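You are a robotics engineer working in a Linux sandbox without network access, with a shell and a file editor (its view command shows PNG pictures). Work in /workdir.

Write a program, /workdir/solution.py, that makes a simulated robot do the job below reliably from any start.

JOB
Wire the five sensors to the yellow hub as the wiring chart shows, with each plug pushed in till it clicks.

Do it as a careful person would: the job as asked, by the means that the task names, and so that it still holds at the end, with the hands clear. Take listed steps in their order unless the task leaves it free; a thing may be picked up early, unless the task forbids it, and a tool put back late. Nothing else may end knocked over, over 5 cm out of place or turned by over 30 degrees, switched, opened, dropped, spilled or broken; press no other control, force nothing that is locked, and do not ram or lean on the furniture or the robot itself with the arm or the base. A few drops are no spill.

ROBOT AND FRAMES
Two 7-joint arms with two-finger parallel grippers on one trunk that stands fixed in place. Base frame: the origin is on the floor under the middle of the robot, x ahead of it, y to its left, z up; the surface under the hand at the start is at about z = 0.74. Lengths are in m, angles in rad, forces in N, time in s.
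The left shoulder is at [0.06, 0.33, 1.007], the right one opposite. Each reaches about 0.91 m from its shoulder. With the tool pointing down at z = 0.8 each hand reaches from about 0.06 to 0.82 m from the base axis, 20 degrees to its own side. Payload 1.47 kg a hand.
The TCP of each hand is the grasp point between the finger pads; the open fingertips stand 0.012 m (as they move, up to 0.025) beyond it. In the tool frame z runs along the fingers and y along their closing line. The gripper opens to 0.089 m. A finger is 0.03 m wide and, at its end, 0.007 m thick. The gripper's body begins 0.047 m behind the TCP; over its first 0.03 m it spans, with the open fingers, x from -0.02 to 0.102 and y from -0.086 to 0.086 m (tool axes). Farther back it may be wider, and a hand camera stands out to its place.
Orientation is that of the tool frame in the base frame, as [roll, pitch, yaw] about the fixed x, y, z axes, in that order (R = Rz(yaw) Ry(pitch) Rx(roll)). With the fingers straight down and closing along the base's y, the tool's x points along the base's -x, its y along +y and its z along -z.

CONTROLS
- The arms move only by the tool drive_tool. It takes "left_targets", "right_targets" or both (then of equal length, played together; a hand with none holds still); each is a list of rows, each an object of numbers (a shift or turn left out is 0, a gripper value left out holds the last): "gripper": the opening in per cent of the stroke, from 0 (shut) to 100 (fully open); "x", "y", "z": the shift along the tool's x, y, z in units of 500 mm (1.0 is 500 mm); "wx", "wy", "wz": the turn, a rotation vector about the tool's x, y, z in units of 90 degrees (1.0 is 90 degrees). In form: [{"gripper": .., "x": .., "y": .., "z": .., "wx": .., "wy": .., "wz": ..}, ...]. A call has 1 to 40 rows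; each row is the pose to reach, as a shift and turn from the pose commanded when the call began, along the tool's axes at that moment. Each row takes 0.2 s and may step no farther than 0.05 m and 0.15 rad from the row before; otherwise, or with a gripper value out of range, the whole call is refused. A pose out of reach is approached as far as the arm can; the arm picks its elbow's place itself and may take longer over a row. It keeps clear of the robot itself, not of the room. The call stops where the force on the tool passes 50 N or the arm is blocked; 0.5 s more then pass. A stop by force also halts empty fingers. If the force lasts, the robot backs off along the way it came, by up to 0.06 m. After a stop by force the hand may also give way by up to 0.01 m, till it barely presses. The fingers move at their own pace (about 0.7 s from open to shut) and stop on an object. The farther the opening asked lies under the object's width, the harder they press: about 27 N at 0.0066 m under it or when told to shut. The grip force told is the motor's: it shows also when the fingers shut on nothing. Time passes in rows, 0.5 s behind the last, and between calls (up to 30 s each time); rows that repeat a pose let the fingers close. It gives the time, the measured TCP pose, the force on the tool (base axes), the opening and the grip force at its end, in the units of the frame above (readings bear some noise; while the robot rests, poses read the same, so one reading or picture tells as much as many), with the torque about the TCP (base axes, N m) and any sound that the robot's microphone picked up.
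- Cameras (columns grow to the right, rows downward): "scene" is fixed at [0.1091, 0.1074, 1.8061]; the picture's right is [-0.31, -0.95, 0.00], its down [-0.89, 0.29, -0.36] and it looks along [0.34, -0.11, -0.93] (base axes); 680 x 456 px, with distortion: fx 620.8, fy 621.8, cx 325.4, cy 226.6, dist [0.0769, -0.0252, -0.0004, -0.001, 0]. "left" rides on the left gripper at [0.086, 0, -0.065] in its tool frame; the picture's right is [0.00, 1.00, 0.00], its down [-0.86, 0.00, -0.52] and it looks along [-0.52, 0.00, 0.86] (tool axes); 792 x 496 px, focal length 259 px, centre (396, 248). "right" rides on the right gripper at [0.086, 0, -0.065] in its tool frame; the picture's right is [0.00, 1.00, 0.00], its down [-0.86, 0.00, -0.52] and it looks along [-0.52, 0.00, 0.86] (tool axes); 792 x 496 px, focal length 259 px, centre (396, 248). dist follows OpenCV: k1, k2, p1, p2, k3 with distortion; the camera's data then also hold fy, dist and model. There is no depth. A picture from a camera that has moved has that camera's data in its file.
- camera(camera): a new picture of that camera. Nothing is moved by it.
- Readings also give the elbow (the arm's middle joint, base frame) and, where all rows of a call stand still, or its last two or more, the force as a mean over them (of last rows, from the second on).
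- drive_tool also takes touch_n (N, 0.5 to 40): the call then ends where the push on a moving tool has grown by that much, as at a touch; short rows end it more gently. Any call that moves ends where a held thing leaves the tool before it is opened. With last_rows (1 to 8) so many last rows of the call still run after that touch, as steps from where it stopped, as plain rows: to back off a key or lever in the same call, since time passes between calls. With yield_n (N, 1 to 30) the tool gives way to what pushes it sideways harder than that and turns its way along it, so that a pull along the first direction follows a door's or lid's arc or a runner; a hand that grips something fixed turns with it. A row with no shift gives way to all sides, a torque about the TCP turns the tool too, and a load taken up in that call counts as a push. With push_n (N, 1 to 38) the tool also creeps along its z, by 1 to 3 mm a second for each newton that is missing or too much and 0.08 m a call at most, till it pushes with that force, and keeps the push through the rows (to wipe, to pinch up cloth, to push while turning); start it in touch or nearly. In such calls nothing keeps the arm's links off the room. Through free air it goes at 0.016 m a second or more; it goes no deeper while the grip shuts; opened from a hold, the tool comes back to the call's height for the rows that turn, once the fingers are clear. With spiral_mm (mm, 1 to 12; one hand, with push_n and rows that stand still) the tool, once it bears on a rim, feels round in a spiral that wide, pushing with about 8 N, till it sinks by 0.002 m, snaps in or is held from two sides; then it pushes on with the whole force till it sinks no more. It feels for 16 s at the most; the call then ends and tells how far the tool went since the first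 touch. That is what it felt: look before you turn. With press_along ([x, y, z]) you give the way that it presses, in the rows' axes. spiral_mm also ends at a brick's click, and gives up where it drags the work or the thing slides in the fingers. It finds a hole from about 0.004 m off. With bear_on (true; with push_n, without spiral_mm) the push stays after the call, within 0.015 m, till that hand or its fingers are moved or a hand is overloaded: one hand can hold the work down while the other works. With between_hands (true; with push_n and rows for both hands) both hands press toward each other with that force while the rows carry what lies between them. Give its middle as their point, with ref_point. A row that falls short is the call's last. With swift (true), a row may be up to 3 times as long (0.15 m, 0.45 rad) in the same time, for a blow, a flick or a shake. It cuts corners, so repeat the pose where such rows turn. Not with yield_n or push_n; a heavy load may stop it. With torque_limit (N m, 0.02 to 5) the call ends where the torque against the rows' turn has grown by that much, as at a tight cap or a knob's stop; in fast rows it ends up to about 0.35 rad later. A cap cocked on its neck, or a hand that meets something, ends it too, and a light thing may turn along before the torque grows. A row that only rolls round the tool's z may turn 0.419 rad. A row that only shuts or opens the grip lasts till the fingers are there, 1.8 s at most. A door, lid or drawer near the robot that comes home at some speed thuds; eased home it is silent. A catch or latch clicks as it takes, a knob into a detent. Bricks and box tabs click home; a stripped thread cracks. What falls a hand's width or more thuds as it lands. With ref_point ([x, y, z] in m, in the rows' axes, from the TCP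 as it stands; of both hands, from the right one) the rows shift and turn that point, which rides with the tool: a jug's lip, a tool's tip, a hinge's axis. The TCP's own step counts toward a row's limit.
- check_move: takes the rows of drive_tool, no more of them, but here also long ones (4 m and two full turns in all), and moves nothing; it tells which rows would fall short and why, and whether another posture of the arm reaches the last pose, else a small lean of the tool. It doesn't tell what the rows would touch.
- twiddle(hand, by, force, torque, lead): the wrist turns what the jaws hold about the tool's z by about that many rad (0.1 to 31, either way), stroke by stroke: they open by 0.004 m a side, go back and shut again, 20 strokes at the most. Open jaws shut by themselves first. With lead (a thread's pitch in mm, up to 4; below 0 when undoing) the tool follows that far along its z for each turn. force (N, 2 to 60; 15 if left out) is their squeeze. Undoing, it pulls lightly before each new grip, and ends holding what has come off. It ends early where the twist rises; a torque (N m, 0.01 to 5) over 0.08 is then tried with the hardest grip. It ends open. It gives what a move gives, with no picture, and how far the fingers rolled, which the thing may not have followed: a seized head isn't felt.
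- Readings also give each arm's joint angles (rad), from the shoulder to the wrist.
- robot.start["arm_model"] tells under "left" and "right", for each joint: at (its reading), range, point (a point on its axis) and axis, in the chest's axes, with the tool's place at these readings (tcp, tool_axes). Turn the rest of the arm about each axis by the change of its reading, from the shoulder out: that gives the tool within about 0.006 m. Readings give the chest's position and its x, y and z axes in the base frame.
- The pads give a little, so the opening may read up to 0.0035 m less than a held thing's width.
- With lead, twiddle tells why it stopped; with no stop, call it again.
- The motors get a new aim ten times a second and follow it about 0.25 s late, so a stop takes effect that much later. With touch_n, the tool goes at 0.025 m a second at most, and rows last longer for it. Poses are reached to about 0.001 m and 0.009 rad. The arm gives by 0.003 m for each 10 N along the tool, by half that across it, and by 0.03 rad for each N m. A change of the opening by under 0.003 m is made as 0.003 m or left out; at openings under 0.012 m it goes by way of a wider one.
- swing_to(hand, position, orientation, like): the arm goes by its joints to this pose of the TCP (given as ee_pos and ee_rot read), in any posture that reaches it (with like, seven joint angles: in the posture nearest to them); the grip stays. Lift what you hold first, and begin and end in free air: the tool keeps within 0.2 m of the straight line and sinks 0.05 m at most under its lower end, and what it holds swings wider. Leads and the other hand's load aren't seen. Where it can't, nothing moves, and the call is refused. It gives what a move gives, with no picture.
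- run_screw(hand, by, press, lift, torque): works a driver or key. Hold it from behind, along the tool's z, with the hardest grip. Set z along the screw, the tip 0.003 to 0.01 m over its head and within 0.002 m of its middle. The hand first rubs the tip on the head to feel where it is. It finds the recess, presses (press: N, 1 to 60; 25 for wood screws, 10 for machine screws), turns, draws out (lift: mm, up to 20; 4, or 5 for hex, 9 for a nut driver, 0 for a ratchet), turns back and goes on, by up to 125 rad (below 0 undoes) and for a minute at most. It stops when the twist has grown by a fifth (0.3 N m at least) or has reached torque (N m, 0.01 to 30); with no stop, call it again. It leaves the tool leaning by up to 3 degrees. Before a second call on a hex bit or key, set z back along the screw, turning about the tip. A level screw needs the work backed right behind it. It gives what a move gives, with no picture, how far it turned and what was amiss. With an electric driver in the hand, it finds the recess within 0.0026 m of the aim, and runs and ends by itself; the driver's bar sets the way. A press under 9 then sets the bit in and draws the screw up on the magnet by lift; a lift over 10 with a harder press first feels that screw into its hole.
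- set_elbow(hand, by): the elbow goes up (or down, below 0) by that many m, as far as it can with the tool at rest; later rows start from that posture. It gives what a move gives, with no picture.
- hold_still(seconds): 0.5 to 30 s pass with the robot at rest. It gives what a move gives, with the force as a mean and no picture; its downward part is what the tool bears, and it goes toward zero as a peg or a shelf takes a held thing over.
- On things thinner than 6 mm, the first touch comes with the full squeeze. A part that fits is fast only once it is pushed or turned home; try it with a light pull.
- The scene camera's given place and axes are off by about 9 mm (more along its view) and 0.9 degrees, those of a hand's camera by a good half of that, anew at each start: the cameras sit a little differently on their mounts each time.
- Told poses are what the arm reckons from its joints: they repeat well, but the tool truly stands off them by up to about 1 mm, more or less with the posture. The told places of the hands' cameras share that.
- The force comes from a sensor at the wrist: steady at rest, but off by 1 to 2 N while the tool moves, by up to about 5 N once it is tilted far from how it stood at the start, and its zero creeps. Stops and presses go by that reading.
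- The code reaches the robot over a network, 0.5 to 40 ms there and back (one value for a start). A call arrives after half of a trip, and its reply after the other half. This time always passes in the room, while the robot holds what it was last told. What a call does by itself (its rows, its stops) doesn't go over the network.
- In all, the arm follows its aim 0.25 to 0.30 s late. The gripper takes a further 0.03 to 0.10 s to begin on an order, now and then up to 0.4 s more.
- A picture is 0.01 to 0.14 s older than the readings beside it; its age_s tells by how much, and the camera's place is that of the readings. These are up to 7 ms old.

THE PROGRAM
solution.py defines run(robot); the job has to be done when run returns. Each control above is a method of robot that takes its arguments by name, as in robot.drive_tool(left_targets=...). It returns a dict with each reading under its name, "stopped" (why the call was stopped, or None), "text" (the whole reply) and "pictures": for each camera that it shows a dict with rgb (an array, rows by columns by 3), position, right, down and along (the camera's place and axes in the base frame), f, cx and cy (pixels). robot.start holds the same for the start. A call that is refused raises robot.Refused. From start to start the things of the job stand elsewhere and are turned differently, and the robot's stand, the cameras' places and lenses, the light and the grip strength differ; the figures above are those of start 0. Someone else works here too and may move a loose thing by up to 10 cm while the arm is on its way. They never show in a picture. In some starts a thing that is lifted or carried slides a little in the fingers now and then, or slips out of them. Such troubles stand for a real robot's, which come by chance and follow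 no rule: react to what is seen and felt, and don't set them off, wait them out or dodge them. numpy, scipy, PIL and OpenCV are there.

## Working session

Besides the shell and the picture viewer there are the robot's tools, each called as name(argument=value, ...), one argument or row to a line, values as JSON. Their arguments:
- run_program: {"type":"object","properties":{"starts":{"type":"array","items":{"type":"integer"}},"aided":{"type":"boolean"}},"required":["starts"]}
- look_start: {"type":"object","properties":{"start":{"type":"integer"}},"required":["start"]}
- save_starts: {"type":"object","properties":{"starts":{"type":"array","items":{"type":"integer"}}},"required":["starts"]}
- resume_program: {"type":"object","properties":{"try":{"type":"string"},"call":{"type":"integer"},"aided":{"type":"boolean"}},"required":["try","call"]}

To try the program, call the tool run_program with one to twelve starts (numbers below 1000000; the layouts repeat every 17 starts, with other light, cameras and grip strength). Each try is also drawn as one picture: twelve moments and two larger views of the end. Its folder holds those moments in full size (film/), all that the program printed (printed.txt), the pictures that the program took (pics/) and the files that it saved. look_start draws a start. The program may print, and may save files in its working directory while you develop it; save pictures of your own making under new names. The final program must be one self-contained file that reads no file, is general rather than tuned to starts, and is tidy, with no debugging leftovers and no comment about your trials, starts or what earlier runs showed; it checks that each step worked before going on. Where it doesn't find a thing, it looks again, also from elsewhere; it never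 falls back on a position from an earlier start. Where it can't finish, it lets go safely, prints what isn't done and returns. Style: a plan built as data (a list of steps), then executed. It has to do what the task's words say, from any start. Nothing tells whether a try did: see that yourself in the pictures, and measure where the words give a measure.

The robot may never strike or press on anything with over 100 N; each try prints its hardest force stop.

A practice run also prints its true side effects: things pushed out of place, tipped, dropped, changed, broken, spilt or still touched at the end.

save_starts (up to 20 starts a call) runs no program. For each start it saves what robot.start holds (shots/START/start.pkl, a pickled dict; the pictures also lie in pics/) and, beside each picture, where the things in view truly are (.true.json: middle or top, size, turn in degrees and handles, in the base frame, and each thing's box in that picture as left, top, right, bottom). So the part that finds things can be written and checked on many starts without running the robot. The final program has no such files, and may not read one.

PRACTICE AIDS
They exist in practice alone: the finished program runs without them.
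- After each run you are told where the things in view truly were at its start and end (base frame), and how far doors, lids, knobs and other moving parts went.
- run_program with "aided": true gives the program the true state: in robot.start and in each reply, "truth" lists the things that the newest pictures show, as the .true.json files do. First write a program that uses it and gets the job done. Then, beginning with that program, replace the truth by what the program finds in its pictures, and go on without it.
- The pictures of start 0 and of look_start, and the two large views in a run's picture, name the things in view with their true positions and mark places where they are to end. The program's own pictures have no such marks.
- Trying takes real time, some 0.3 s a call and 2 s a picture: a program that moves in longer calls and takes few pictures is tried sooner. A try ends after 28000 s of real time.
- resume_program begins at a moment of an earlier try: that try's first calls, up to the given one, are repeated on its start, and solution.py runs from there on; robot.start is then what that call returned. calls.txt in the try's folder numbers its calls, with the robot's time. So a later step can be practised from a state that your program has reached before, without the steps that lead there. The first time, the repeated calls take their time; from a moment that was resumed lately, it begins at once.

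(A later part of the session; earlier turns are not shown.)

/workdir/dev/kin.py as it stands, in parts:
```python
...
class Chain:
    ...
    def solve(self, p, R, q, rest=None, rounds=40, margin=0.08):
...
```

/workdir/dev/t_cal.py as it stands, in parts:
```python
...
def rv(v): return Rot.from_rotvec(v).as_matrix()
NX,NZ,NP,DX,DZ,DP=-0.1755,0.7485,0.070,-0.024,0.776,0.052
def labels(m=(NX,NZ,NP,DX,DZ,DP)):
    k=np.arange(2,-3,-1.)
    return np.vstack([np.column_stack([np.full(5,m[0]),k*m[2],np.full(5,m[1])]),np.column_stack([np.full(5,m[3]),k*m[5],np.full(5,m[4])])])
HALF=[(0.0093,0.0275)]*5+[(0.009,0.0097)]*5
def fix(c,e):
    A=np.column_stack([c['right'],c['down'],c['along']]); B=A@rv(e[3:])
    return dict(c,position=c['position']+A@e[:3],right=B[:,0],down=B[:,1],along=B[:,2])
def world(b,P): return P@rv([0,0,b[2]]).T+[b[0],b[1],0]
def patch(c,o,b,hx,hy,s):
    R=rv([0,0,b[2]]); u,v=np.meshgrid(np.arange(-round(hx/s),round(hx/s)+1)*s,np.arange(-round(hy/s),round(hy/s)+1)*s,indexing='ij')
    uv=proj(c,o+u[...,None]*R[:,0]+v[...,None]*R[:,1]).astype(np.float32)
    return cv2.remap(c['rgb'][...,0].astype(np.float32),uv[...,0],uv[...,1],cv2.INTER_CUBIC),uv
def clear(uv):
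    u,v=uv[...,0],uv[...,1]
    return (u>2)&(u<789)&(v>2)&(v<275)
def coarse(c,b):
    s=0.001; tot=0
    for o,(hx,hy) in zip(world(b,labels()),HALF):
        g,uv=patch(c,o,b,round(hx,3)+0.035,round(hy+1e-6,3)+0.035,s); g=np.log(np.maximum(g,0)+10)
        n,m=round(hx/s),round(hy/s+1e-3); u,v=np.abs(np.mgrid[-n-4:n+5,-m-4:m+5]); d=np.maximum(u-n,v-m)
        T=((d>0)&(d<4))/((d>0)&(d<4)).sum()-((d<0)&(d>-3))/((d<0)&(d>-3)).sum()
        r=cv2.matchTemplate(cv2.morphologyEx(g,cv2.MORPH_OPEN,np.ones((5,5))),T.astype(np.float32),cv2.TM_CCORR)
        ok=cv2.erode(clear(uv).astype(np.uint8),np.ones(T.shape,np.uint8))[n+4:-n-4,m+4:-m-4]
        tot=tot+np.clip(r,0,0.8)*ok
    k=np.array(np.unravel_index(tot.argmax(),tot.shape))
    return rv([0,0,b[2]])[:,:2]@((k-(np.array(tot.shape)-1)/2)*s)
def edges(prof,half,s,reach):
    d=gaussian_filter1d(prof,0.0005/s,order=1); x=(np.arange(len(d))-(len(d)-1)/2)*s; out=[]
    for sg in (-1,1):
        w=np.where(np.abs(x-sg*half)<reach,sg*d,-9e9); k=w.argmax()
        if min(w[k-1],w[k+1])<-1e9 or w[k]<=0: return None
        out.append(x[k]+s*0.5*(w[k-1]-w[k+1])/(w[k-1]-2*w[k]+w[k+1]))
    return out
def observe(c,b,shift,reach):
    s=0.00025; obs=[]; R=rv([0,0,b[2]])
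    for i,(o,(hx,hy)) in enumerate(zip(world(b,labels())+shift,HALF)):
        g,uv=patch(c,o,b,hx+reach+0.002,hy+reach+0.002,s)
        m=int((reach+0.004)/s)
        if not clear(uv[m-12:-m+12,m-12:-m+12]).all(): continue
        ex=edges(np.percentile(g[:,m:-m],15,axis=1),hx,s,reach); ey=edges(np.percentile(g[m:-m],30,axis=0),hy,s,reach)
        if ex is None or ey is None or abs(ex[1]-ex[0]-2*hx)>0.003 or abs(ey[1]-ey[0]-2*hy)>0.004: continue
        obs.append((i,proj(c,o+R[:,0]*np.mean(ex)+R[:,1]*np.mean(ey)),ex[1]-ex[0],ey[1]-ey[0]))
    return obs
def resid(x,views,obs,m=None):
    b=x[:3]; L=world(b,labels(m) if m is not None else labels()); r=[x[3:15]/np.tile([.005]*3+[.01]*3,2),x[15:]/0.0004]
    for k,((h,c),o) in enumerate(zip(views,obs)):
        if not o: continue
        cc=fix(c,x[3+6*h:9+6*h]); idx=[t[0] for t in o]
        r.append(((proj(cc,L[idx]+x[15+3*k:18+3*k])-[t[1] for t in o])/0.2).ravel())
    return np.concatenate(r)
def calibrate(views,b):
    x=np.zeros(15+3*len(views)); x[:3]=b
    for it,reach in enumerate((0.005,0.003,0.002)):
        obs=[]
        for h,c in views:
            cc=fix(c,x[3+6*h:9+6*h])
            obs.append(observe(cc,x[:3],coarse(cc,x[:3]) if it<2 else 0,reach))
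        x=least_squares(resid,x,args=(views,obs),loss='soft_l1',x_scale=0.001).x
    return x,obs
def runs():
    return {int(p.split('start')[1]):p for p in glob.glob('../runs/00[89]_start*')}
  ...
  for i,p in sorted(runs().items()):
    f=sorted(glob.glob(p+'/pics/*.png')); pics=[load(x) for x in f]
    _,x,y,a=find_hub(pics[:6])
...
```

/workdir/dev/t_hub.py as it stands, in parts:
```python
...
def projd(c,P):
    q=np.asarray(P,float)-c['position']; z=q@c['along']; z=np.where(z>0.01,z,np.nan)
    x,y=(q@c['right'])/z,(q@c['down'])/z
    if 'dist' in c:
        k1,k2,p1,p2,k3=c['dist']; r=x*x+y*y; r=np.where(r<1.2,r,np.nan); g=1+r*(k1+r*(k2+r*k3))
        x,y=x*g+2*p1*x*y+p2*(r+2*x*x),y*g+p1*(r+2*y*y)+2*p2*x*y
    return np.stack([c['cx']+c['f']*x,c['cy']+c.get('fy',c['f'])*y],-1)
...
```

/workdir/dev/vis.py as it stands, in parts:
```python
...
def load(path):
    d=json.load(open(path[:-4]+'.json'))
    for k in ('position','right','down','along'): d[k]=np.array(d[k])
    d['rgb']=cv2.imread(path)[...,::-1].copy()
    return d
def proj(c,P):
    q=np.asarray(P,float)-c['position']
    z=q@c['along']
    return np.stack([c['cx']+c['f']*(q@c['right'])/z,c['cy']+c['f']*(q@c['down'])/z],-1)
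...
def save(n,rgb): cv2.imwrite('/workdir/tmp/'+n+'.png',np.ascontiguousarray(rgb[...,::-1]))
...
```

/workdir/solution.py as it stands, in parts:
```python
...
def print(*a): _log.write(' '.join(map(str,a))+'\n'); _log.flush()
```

View /workdir/tmp/a.png

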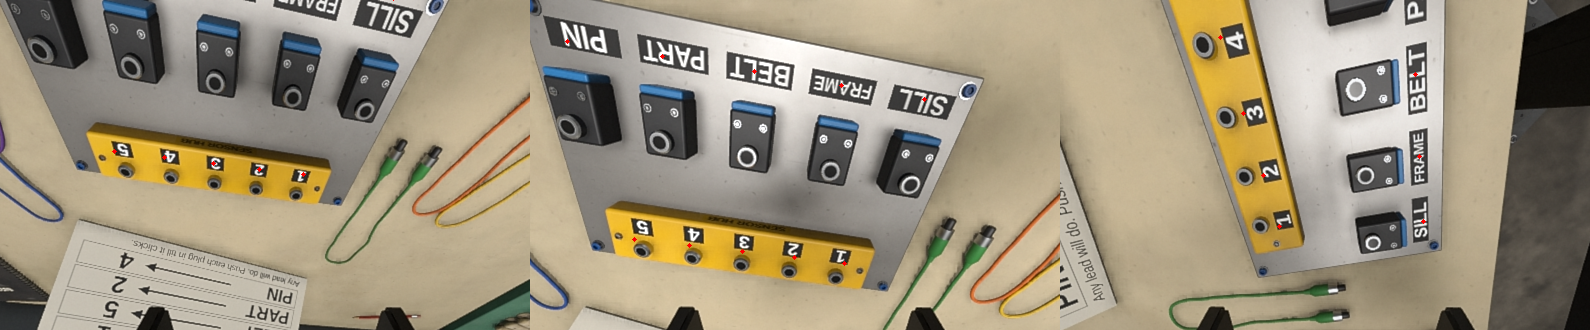

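```bash
cd /workdir/dev; python3 - <<'EOF'
s=open('t_cal.py').read()
a=s.index('def coarse'); b=s.index('def edges')
s=s[:a]+'''def coarse(c,b,near):
    s=0.001; maps=[]
    for o,(hx,hy) in zip(world(b,labels()),HALF):
        n,m=round(hx/s),round(hy/s)
        g,uv=patch(c,o,b,(n+36)*s,(m+36)*s,s); g=np.log(np.maximum(g,0)+15)
        u,v=np.abs(np.mgrid[-n-4:n+5,-m-4:m+5]); d=np.maximum(u-n,v-m)
        g=cv2.morphologyEx(g,cv2.MORPH_OPEN,np.ones((5,5))); sides=[]
        for sel in (np.mgrid[-n-4:n+5,-m-4:m+5][k]*sg>=(n,m)[k]-3 for k in (0,1) for sg in (-1,1)):
            o_,i_=sel&(d>0)&(d<4)&((u<=n)|(v<=m)),sel&(d<0)&(d>-3)
            sides.append(cv2.matchTemplate(g,(o_/o_.sum()-i_/i_.sum()).astype(np.float32),cv2.TM_CCORR))
        ok=cv2.erode(clear(uv).astype(np.uint8),np.ones(d.shape,np.uint8))[n+4:-n-4,m+4:-m-4]
        maps.append(np.maximum(np.mean(sides,0)+np.min(sides,0),0)*ok)
    tot=sum(cv2.GaussianBlur(cv2.dilate(np.minimum(m,1.5),np.ones((near,near))),(0,0),2) for m in maps)
    k=np.unravel_index(tot.argmax(),tot.shape); u,v=np.indices(tot.shape); out=[]
    for m in maps:
        m=m*(np.hypot(u-k[0],v-k[1])<=near)
        out.append(rv([0,0,b[2]])[:,:2]@((np.array(np.unravel_index(m.argmax(),m.shape))-32)*s) if m.max()>0.4 else np.full(3,np.nan))
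    return np.array(out)
'''+s[b:]
s=s.replace("        g,uv=patch(c,o,b,hx+reach","        if np.isnan(o[0]): continue\n        g,uv=patch(c,o,b,hx+reach")
s=s.replace("enumerate((0.005,0.003,0.002))","enumerate((0.003,0.0025,0.002))").replace("coarse(cc,x[:3]) if it<2 else 0","coarse(cc,x[:3],(13,5)[it]) if it<2 else 0").replace("0.0275)]*5","0.0266)]*5").replace("(0.0093,","(0.009,")
open('t_cal.py','w').write(s)
EOF
time python3 t_cal.py
```

```text
0 [ 0.5463 -0.0504 -0.0088] [  4.6   3.8  -5.  -12.8  -7.7   4.5  -3.5   1.8  -6.5  -7.9   3.1  13.6] [5, 0, 7, 1, 4, 0, 6, 0] rms 0.18 pose 0.37
1 [0.5977 0.0037 0.009 ] [  0.5   2.    6.6  -3.9   4.9  -3.   -4.7  -1.   -8.2 -15.9  21.5  -9.3] [2, 0, 0, 0, 5, 6, 7, 0] rms 0.19 pose 0.41
2 [ 0.5974 -0.1484  0.005 ] [ -0.4   2.5  -1.8  -6.   -9.3 -15.6   6.    0.8  -3.8 -14.9   9.2  -5.6] [4, 6, 6, 2, 6, 7, 7, 0] rms 0.24 pose 0.57
3 [0.6975 0.0014 0.0053] [  3.8   2.6 -26.3  -9.4   4.7 -15.    0.9   3.9  -1.4 -10.3   5.6   6.1] [3, 4, 6, 0, 5, 5, 6, 1] rms 0.22 pose 0.62
4 [0.5973 0.0003 0.0056] [  1.5  -3.8 -17.4 -28.4 -19.8  -8.2   0.6  -0.7 -21.   -9.7  -1.    1.5] [3, 3, 2, 0, 5, 3, 6, 1] rms 0.14 pose 0.55
5 [ 0.5994 -0.0488  0.0022] [  6.    5.5  -2.1   1.1   0.3  -1.4  -6.    8.    2.4  -0.    4.4 -16.5] [5, 8, 0, 1, 5, 8, 7, 1] rms 0.23 pose 0.73
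6 [0.6978 0.0016 0.0032] [  5.1   2.5 -15.5   2.7  -5.8 -24.2  -3.    2.3 -11.8  -3.6   3.6   2.6] [3, 0, 4, 0, 5, 8, 6, 1] rms 0.17 pose 0.45
7 [ 0.5981 -0.001   0.0065] [  1.1  -0.8  -7.4 -15.4   2.4  -7.7 -10.8  -1.6  -3.1 -11.9  14.6  -5.9] [1, 7, 2, 2, 5, 0, 3, 2] rms 0.21 pose 0.42
8 [0.6978 0.0015 0.0036] [  1.4   0.1 -11.  -19.6   7.6 -29.5  -6.5  -0.5 -11.2  -6.4   8.8   1.7] [0, 1, 1, 1, 6, 1, 6, 1] rms 0.14 pose 0.32
9 [ 0.646  -0.1001 -0.0156] [ 10.1   2.2  -6.9  -0.9 -14.6  -3.1  -6.5  -2.4  -7.6  -9.6   7.1  -0.5] [3, 0, 7, 1, 0, 0, 2, 1] rms 0.17 pose 0.23
10 [ 0.6464 -0.1513 -0.0064] [  7.4  -1.5 -30.   -6.8   0.9  -4.   -4.   -0.5  -1.1 -22.6   6.9   7.2] [6, 0, 7, 0, 0, 1, 2, 1] rms 0.23 pose 0.16
11 [ 0.5465 -0.0479  0.0128] [  3.9   1.7  -3.3 -17.5 -14.3 -10.6  -6.8   0.7  -6.6  -9.8   2.6  -9.3] [3, 0, 3, 1, 5, 0, 7, 0] rms 0.14 pose 0.2
12 [ 0.6979 -0.0976 -0.0018] [  2.6  -6.5  -6.3 -21.  -15.1 -13.4  -0.1   8.9 -14.  -19.9   6.3   5.9] [2, 6, 0, 1, 0, 0, 6, 2] rms 0.13 pose 0.39
13 [ 0.5969 -0.0997 -0.0003] [ -3.6   7.1  -8.7  -5.4 -10.8  -5.9   1.5  -0.8 -17.1 -11.   -4.6  16.9] [5, 1, 6, 1, 6, 7, 1, 1] rms 0.14 pose 0.55
14 [ 0.7474 -0.143  -0.0035] [ 9.1  7.2 -9.8 -1.1 -1.2 -6.9 -0.  28.4  1.4 -6.2 -0.2  0.6] [5, 4, 5, 0, 0, 0, 1, 0] rms 0.06 pose 0.06
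15 [ 0.6975 -0.1013 -0.0003] [  7.6   4.4 -11.8 -14.4   5.7  -0.4  -5.1   9.1 -16.   -5.    2.   10.2] [4, 5, 7, 1, 0, 0, 6, 1] rms 0.22 pose 0.46
16 [ 0.5973 -0.0999 -0.0007] [  7.8   8.6  -6.7  -9.8  -8.   -2.8  -2.1   3.4  -5.9 -18.9  16.2  16.5] [3, 0, 7, 0, 4, 0, 2, 1] rms 0.14 pose 0.11
real	0m20.306s
user	0m20.401s
sys	0m0.096s
```

```bash
cd /workdir/dev; sed -i 's/coarse(cc,x\[:3\],(13,5)\[it\]) if it<2 else 0/coarse(cc,x[:3],(13,9,7)[it])/; s/>0.003 or abs(ey\[1\]-ey\[0\]-2\*hy)>0.004/>0.003 or abs(ey[1]-ey[0]-2*hy)>0.005/; s/(0.003,0.0025,0.002)/(0.003,0.003,0.003)/' t_cal.py; python3 t_cal.py | cut -c1-170 | head -6; cat > t_model.py <<'EOF'
from t_cal import *
import t_cal
D=pickle.load(open('cal.pkl','rb'))
m=np.array([NX,NZ,NP,DX,DZ,DP]); free=[0,1,2,4,5]
for it in range(6):
    H=np.zeros((5,5)); g=np.zeros(5); rs=[]
    for i,(x,views,obs) in D.items():
        s=least_squares(resid,x,args=(views,obs,m),loss='soft_l1',x_scale=0.001); x[:]=s.x
        r=resid(x,views,obs,m); w=(1+r*r)**-.25
        Jm=np.column_stack([(resid(x,views,obs,m+np.eye(6)[k]*1e-5)-r)/1e-5 for k in free])*w[:,None]
        Jx=np.column_stack([(resid(x+np.eye(len(x))[k]*1e-5,views,obs,m)-r)/1e-5 for k in range(len(x))])*w[:,None]
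        Jp=Jm-Jx@np.linalg.lstsq(Jx,Jm,rcond=None)[0]; H+=Jp.T@Jp; g+=Jp.T@(r*w); rs.append(r[len(x)-3:]*.2)
    m[free]-=np.linalg.solve(H,g)
print(np.round(m*1e3,2),np.sqrt(np.diag(np.linalg.inv(H)))*1e3,np.concatenate(rs).std())
X=np.array([x[:15] for x,_,_ in D.values()]); print(X[:,3:].mean(0)*1e3,X[:,3:].std(0)*1e3)
O=[t for x,v,obs in D.values() for o in obs for t in o]
for sel in (range(5),range(5,10)): print(np.median([t[2:] for t in O if t[0] in sel],0))
EOF
python3 t_model.py
```

```text
0 [ 0.5473 -0.0498 -0.0027] [  3.4   2.7  -4.5 -17.2  -1.8   0.8  -2.2  -1.6  -6.6 -18.5   3.7   8.2] [5, 9, 7, 5, 5, 9, 7, 5] rms 0.26 pose 1.42
1 [0.5979 0.0016 0.0009] [ -1.6  -0.4   6.9  -9.9  -0.1   0.4  -4.3  -1.3  -7.6 -18.1  13.2  -5.4] [5, 9, 7, 5, 5, 9, 7, 5] rms 0.25 pose 1.37
2 [ 0.5973 -0.1488 -0.001 ] [ -1.3   2.3  -1.3  -6.5  -8.   -7.3   6.7  -0.4  -3.4 -17.4   4.6  -1.8] [5, 10, 7, 5, 6, 10, 7, 5] rms 0.33 pose 1.21
3 [0.6976 0.0009 0.0042] [  2.9   0.  -25.8 -15.3   6.5 -13.4   1.1   3.5  -0.8 -11.5   3.4   6. ] [6, 10, 7, 6, 5, 9, 7, 5] rms 0.27 pose 1.49
4 [ 0.5968 -0.0001  0.0005] [  2.2  -0.9 -16.4 -18.3 -22.2  -4.3   0.4  -2.4 -20.5 -13.3  -3.5   4.5] [5, 10, 7, 5, 6, 10, 7, 6] rms 0.28 pose 1.3
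5 [ 0.5993 -0.0501 -0.0034] [  5.7   5.2  -2.   -2.   -3.8   1.5  -6.3   6.5   2.4  -5.7   0.2 -12. ] [5, 10, 7, 5, 5, 10, 7, 5] rms 0.39 pose 1.28
[-169.74  748.75   67.9   -24.    774.63   49.92] [0.10788537 0.23450575 0.05296548 0.23055646 0.03676685] 0.22554318301733453
[ 2.38031212  0.06928675  0.18620666  0.80430529  0.15361503 -1.94831511 -0.7396347  -0.07568846  1.22870579 -1.96209279 -0.97653877  0.02281262] [10.00287251  2.93243937  8.21177165  6.58542461  7.77419205  6.65743066  4.4327722   3.30374944  6.5142878   6.90882062  5.37499851  8.45147546]
[0.01836814 0.05562106]
[0.01843159 0.02029147]
```

```bash
cd /workdir/dev; sed -i 's/^NX,NZ,NP,DX,DZ,DP=.*/NX,NZ,NP,DX,DZ,DP=-0.1697,0.7485,0.068,-0.024,0.7745,0.050/; s/^HALF=.*/HALF=[(0.009,0.0265)]*5+[(0.009,0.0095)]*5/' t_cal.py; python3 t_cal.py | cut -c1-170; python3 t_model.py; cat > t_sock.py <<'EOF'
from t_cal import *
D=pickle.load(open('cal.pkl','rb')); rows=[]
for nm,sx,p,z in (('sensor',-0.111,0.068,0.7885),('hub',0.0,0.05,0.7825)):
    A=[];y=[]; ims={}
    for i,path in sorted(runs().items()):
        x,views,obs=D[i]; f=sorted(glob.glob(path+'/pics/*.png'))[6:]
        for k,n in enumerate(f):
            h=views[k][0]; c=fix(load(n),x[3+6*h:9+6*h]); c['position']=c['position']-x[15+3*k:18+3*k]
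            for j in range(-2,3):
                o=world(x[:3],np.array([sx,j*p,z])); g,uv=patch(c,o,x[:3],0.012,0.012,0.0002)
                if not clear(uv).all(): continue
                u,v=np.mgrid[-35:36,-35:36]*0.2; d=np.hypot(u,v); T=((d>4.7)&(d<6.0))/((d>4.7)&(d<6.0)).sum()-(d<4.0)/(d<4.0).sum()
                r=cv2.matchTemplate(g,T.astype(np.float32),cv2.TM_CCOEFF_NORMED); q=np.unravel_index(r.argmax(),r.shape)
                if r.max()<0.5: continue
                off=(np.array(q)-25)*0.0002; s=(c['position']-o); s=s[:2]/s[2]
                A+=[[1,0,0,-s[0]],[0,1,j,-s[1]]]; y+=list(off)
                ims.setdefault(k%4,[]).append(g/g.mean())
    A=np.array(A);y=np.array(y); s=least_squares(lambda t:(A@t-y)/0.0003,np.zeros(4),loss='cauchy').x
    print(nm,len(y),'dx,dy,dpitch,dz mm',np.round(s*1e3,2),'mad',np.median(np.abs(A@s-y))*1e3)
    rows+=[np.clip(np.median(v,0)*110,0,255).astype(np.uint8) for k,v in sorted(ims.items())]
save('a',np.repeat(np.hstack(rows)[...,None],3,2))
EOF
python3 t_sock.py
```

```text
0 [ 0.5452 -0.0498 -0.0022] [  0.6   0.6   5.4  -7.4   2.5   4.9   0.3  -3.6   3.1 -10.3  -0.    3.5] [5, 9, 7, 5, 5, 9, 7, 5] rms 0.09 pose 0.25
1 [0.5954 0.0009 0.0009] [-4.6 -2.5 16.1  1.2  3.9  4.8 -2.  -2.8  2.2 -7.9  9.3 -9.7] [5, 9, 7, 5, 5, 9, 7, 5] rms 0.12 pose 0.38
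2 [ 0.5948 -0.1491 -0.0008] [-3.8  0.6  8.3  4.1 -4.5 -3.7  8.6 -1.6  6.4 -6.7  1.6 -5.8] [5, 10, 7, 5, 5, 10, 7, 5] rms 0.08 pose 0.16
3 [0.695  0.0007 0.002 ] [  1.    0.6 -15.    0.1   8.2  -7.7   3.8   1.2   8.6  -2.9  -1.9   3.2] [6, 10, 7, 6, 5, 9, 7, 5] rms 0.1 pose 0.45
4 [ 0.5945 -0.0002 -0.0003] [ -0.9  -1.4  -6.2  -4.1 -18.4   0.7   2.5  -2.4 -10.1   0.6  -8.1   1.1] [5, 10, 7, 5, 6, 10, 7, 6] rms 0.08 pose 0.23
5 [ 0.5963 -0.0507 -0.001 ] [  2.    3.2   6.2   6.7   1.4   3.8  -4.5   4.4  11.7   3.1  -1.6 -18. ] [5, 10, 7, 5, 5, 10, 7, 5] rms 0.12 pose 0.51
6 [ 0.6959  0.001  -0.0003] [  1.1  -1.9  -5.5   4.9  -0.3 -16.   -1.4   1.4  -0.6   8.7   0.6   3. ] [6, 9, 7, 5, 6, 10, 7, 5] rms 0.08 pose 0.17
7 [ 0.5958 -0.0005  0.0012] [  0.2  -1.3   2.6  -1.9  -1.2  -0.3  -3.8  -3.3   6.2   0.8  -4.6 -10.1] [5, 10, 7, 5, 5, 10, 7, 4] rms 0.11 pose 0.38
8 [ 0.6945 -0.      0.0001] [ -2.4   2.3  -3.2   2.   10.7 -14.4  -5.6  -2.5  -0.2   4.3   5.9  -0.2] [5, 10, 7, 5, 5, 10, 7, 5] rms 0.09 pose 0.36
9 [ 0.6446 -0.0991 -0.0025] [  6.2  -1.1   3.1   5.2  -0.8  -7.4  -3.2  -0.7   2.8  10.3   6.3 -10.6] [5, 9, 7, 5, 5, 9, 7, 5] rms 0.08 pose 0.41
10 [ 0.6444 -0.1505  0.001 ] [  3.4  -4.6 -18.9   0.8  10.7  -3.6  -1.   -0.2   9.   -8.    2.5   1.9] [6, 10, 7, 6, 5, 10, 7, 5] rms 0.19 pose 0.57
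11 [ 0.5455 -0.0488  0.0023] [ -2.    2.1   6.3  -1.7  -6.4   3.   -2.2  -5.    3.3 -11.2 -11.1  -5.5] [5, 9, 7, 5, 5, 9, 7, 5] rms 0.09 pose 0.21
12 [ 0.6949 -0.0996 -0.0058] [ -1.4  -6.8   2.8  -3.3 -13.4  -5.6   1.5   6.6  -2.9 -14.7   0.1   4. ] [5, 9, 7, 5, 5, 9, 7, 6] rms 0.16 pose 0.56
13 [ 0.5946 -0.0994  0.0006] [-5.8  3.9  2.1  2.9 -6.5 -2.4  2.8 -1.2 -5.9  3.9 -4.7 13.3] [5, 10, 6, 5, 6, 10, 7, 5] rms 0.07 pose 0.15
14 [ 0.7326 -0.1092 -0.0155] [ 44.1  -1.5  -2.4   4.8 -12.3   1.  -10.9  -0.7 -11.6  -6.3  -0.7  17.6] [5, 5, 5, 6, 4, 4, 7, 5] rms 0.63 pose 6.95
15 [ 0.6943 -0.1007 -0.0025] [ 5.2  3.3 -1.  -3.6  9.5  7.9 -1.8  5.3 -5.6  1.6 -6.7  6.1] [6, 9, 7, 5, 7, 9, 7, 6] rms 0.15 pose 0.54
16 [ 0.5957 -0.0998  0.0009] [ 3.4  3.5  2.8 -9.9  1.   1.7  2.9  4.4  4.8  0.1  5.9 11. ] [5, 10, 7, 5, 5, 10, 7, 5] rms 0.08 pose 0.1
[-169.74  748.73   67.91  -24.    774.64   49.93] [0.10770393 0.2345642  0.05289411 0.23058197 0.03670975] 0.16621161633079998
[ 2.56730585 -0.12799589  0.16567179 -0.15851948 -0.44760252 -1.97690946 -0.68922238 -0.08637966  1.21486002 -2.12422497 -1.156542    0.46742383] [10.6728452   2.9269326   8.20972968  4.77088983  8.2482282   6.54309554  4.28248947  3.30447336  6.4887637   6.96255184  5.36498173  8.98244166]
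[0.01770517 0.05359676]
[0.01765066 0.01953066]
sensor 766 dx,dy,dpitch,dz mm [ 0.16  0.09  0.02 -1.  ] mad 0.10070555890880853
hub 768 dx,dy,dpitch,dz mm [-1.22 -0.01 -0.1   1.11] mad 0.07651056856549464
```

View /workdir/tmp/a.png

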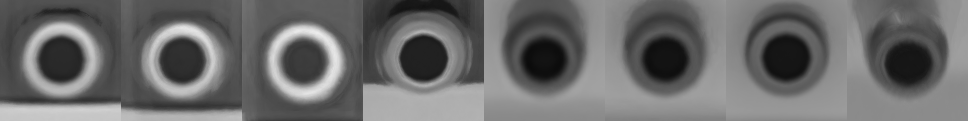

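```bash
cd /workdir
cd dev; cat > t_fing.py <<'EOF'
from t_cal import *
D=pickle.load(open('cal.pkl','rb'))
NOM=dict(position=np.array([0.086,0,-0.065]),right=np.array([0,1.,0]),down=np.array([-0.8561,0,-0.5168]),along=np.array([-0.5168,0,0.8561]))
ims=[]
for i,path in sorted(runs().items()):
    if i==14: continue
    x,views,obs=D[i]; f=sorted(glob.glob(path+'/pics/*.png'))[3:5]; out=[]
    for h,n in enumerate(f):
        c=load(n); c.update(NOM); c=fix(c,x[3+6*h:9+6*h])
        for sg in (-1,1):
            u,v=np.meshgrid(np.arange(-0.005,0.030,0.0001),np.arange(0.035,0.065,0.0001),indexing='ij')
            uv=proj(c,np.stack([np.full_like(u,0.015),sg*v,u],-1)).astype(np.float32)
            g=cv2.remap(c['rgb'][...,0].astype(np.float32),uv[...,0],uv[...,1],cv2.INTER_CUBIC)
            d=gaussian_filter1d(g[:,115:145].mean(1),4,order=1); z=u[d.argmax(),0]
            k=d.argmax(); d=gaussian_filter1d(g[k-40:k-15].mean(0),4,order=1)
            out+=[z*1e3,v[0,d.argmax()]*1e3*sg]
            if i in(0,10): ims.append(np.clip((g/255)**.5*255,0,255).astype(np.uint8)[::-1])
    print(i,np.round(out,1))
save('a',np.repeat(np.hstack(ims[:4])[...,None],3,2))
EOF
python3 t_fing.py
```

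```text
0 [  9.4 -51.6   9.2  51.8   9.8 -51.4  11.8  51.5]
1 [  9.7 -50.3   9.9  55.8  11.1 -51.2  12.2  52.2]
2 [  9.7 -51.    9.9  52.3  10.1 -51.2  10.3  52.4]
3 [  7.1 -52.3   7.2  51.1  10.6 -50.8  10.8  52.2]
4 [  8.2 -63.9   8.2  51.5  10.5 -51.8  10.2  51.6]
5 [ 10.7 -55.9  10.3  49.8  12.  -52.2  12.3  52.8]
6 [  9.7 -51.3   9.8  51.5  10.8 -50.9  11.   36.3]
7 [  9.7 -51.3   9.8  51.3  10.5 -51.5  10.8  51.6]
8 [  8.  -51.7   8.5  51.1  11.4 -52.2  11.3  51.9]
9 [  9.5 -50.9   9.3  52.1  10.7 -51.9  10.7  51.5]
10 [  8.  -53.9   7.9  53.9  11.1 -52.8  10.8  51.5]
11 [  9.6 -50.9   9.7  51.8  10.2 -51.   10.7  51.6]
12 [  9.7 -51.5   9.3  51.3  10.2 -51.9   9.6  51.9]
13 [  9.4 -50.8   9.4  62.   10.4 -51.5  10.2  51.8]
15 [ 10.  -55.3   9.7  51.9  10.5 -52.4  10.4  51.6]
16 [  9.8 -51.6   9.6  51.5  10.9 -52.1  10.7  51.7]/workdir/dev/t_fing.py:17: RuntimeWarning: invalid value encountered in sqrt
  if i in(0,10): ims.append(np.clip((g/255)**.5*255,0,255).astype(np.uint8)[::-1])
/workdir/dev/t_fing.py:17: RuntimeWarning: invalid value encountered in cast
  if i in(0,10): ims.append(np.clip((g/255)**.5*255,0,255).astype(np.uint8)[::-1])
```

View /workdir/tmp/a.png

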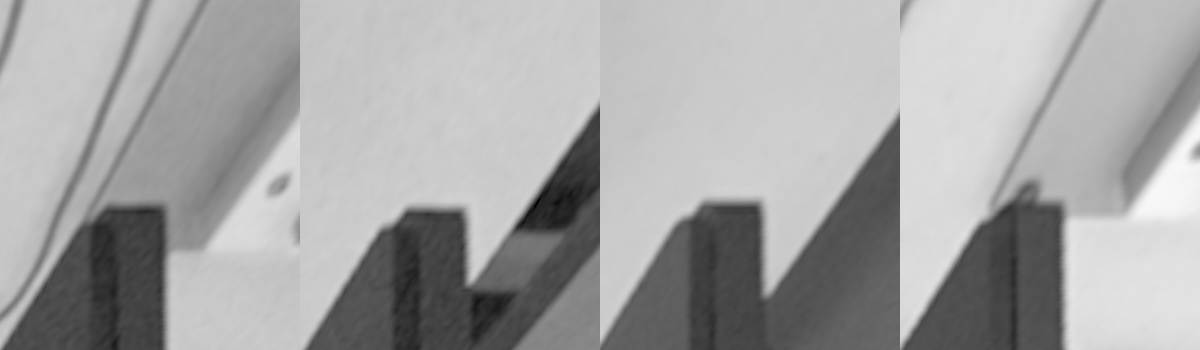

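```bash
cd /workdir
cd dev; python3 -c "
from vis import *
from t_hub import projd
from scipy.spatial.transform import Rotation as Rot
def view(c,p,R,ex):
    s=0.0006; u,v=np.meshgrid(np.arange(-0.13,0.13,s),np.arange(-0.33,0.04,s))
    P=p+u[...,None]*R[:,ex]+v[...,None]*R[:,2]; uv=np.nan_to_num(projd(c,P)).astype(np.float32)
    im=cv2.remap(c['rgb'],uv[...,0],uv[...,1],cv2.INTER_CUBIC); im=((im/255.)**.7*255).astype(np.uint8)
    for a in np.arange(-0.1,0.11,0.05): im[::4,int((a+.13)/s)]=(255,0,0)
    for a in np.arange(-0.3,0.01,0.05): im[int((a+.33)/s),::4]=(255,0,0)
    return im
ims=[]
for i,ex in ((4,0),(16,0),(2,1)):
    d=pickle.load(open(f'../shots/{i}/start.pkl','rb')); ims.append(view(d['pictures']['scene'],np.array(d['left_ee_pos']),Rot.from_euler('xyz',d['left_ee_rot']).as_matrix(),ex))
pic,last,_=pickle.load(open('../runs/004_start0/snap002_scene.pkl','rb'))
ims.append(view(pic,np.array(last['left_ee_pos']),Rot.from_euler('xyz',last['left_ee_rot']).as_matrix(),1))
save('a',np.hstack(ims))
"
```

```text
(no output)
```

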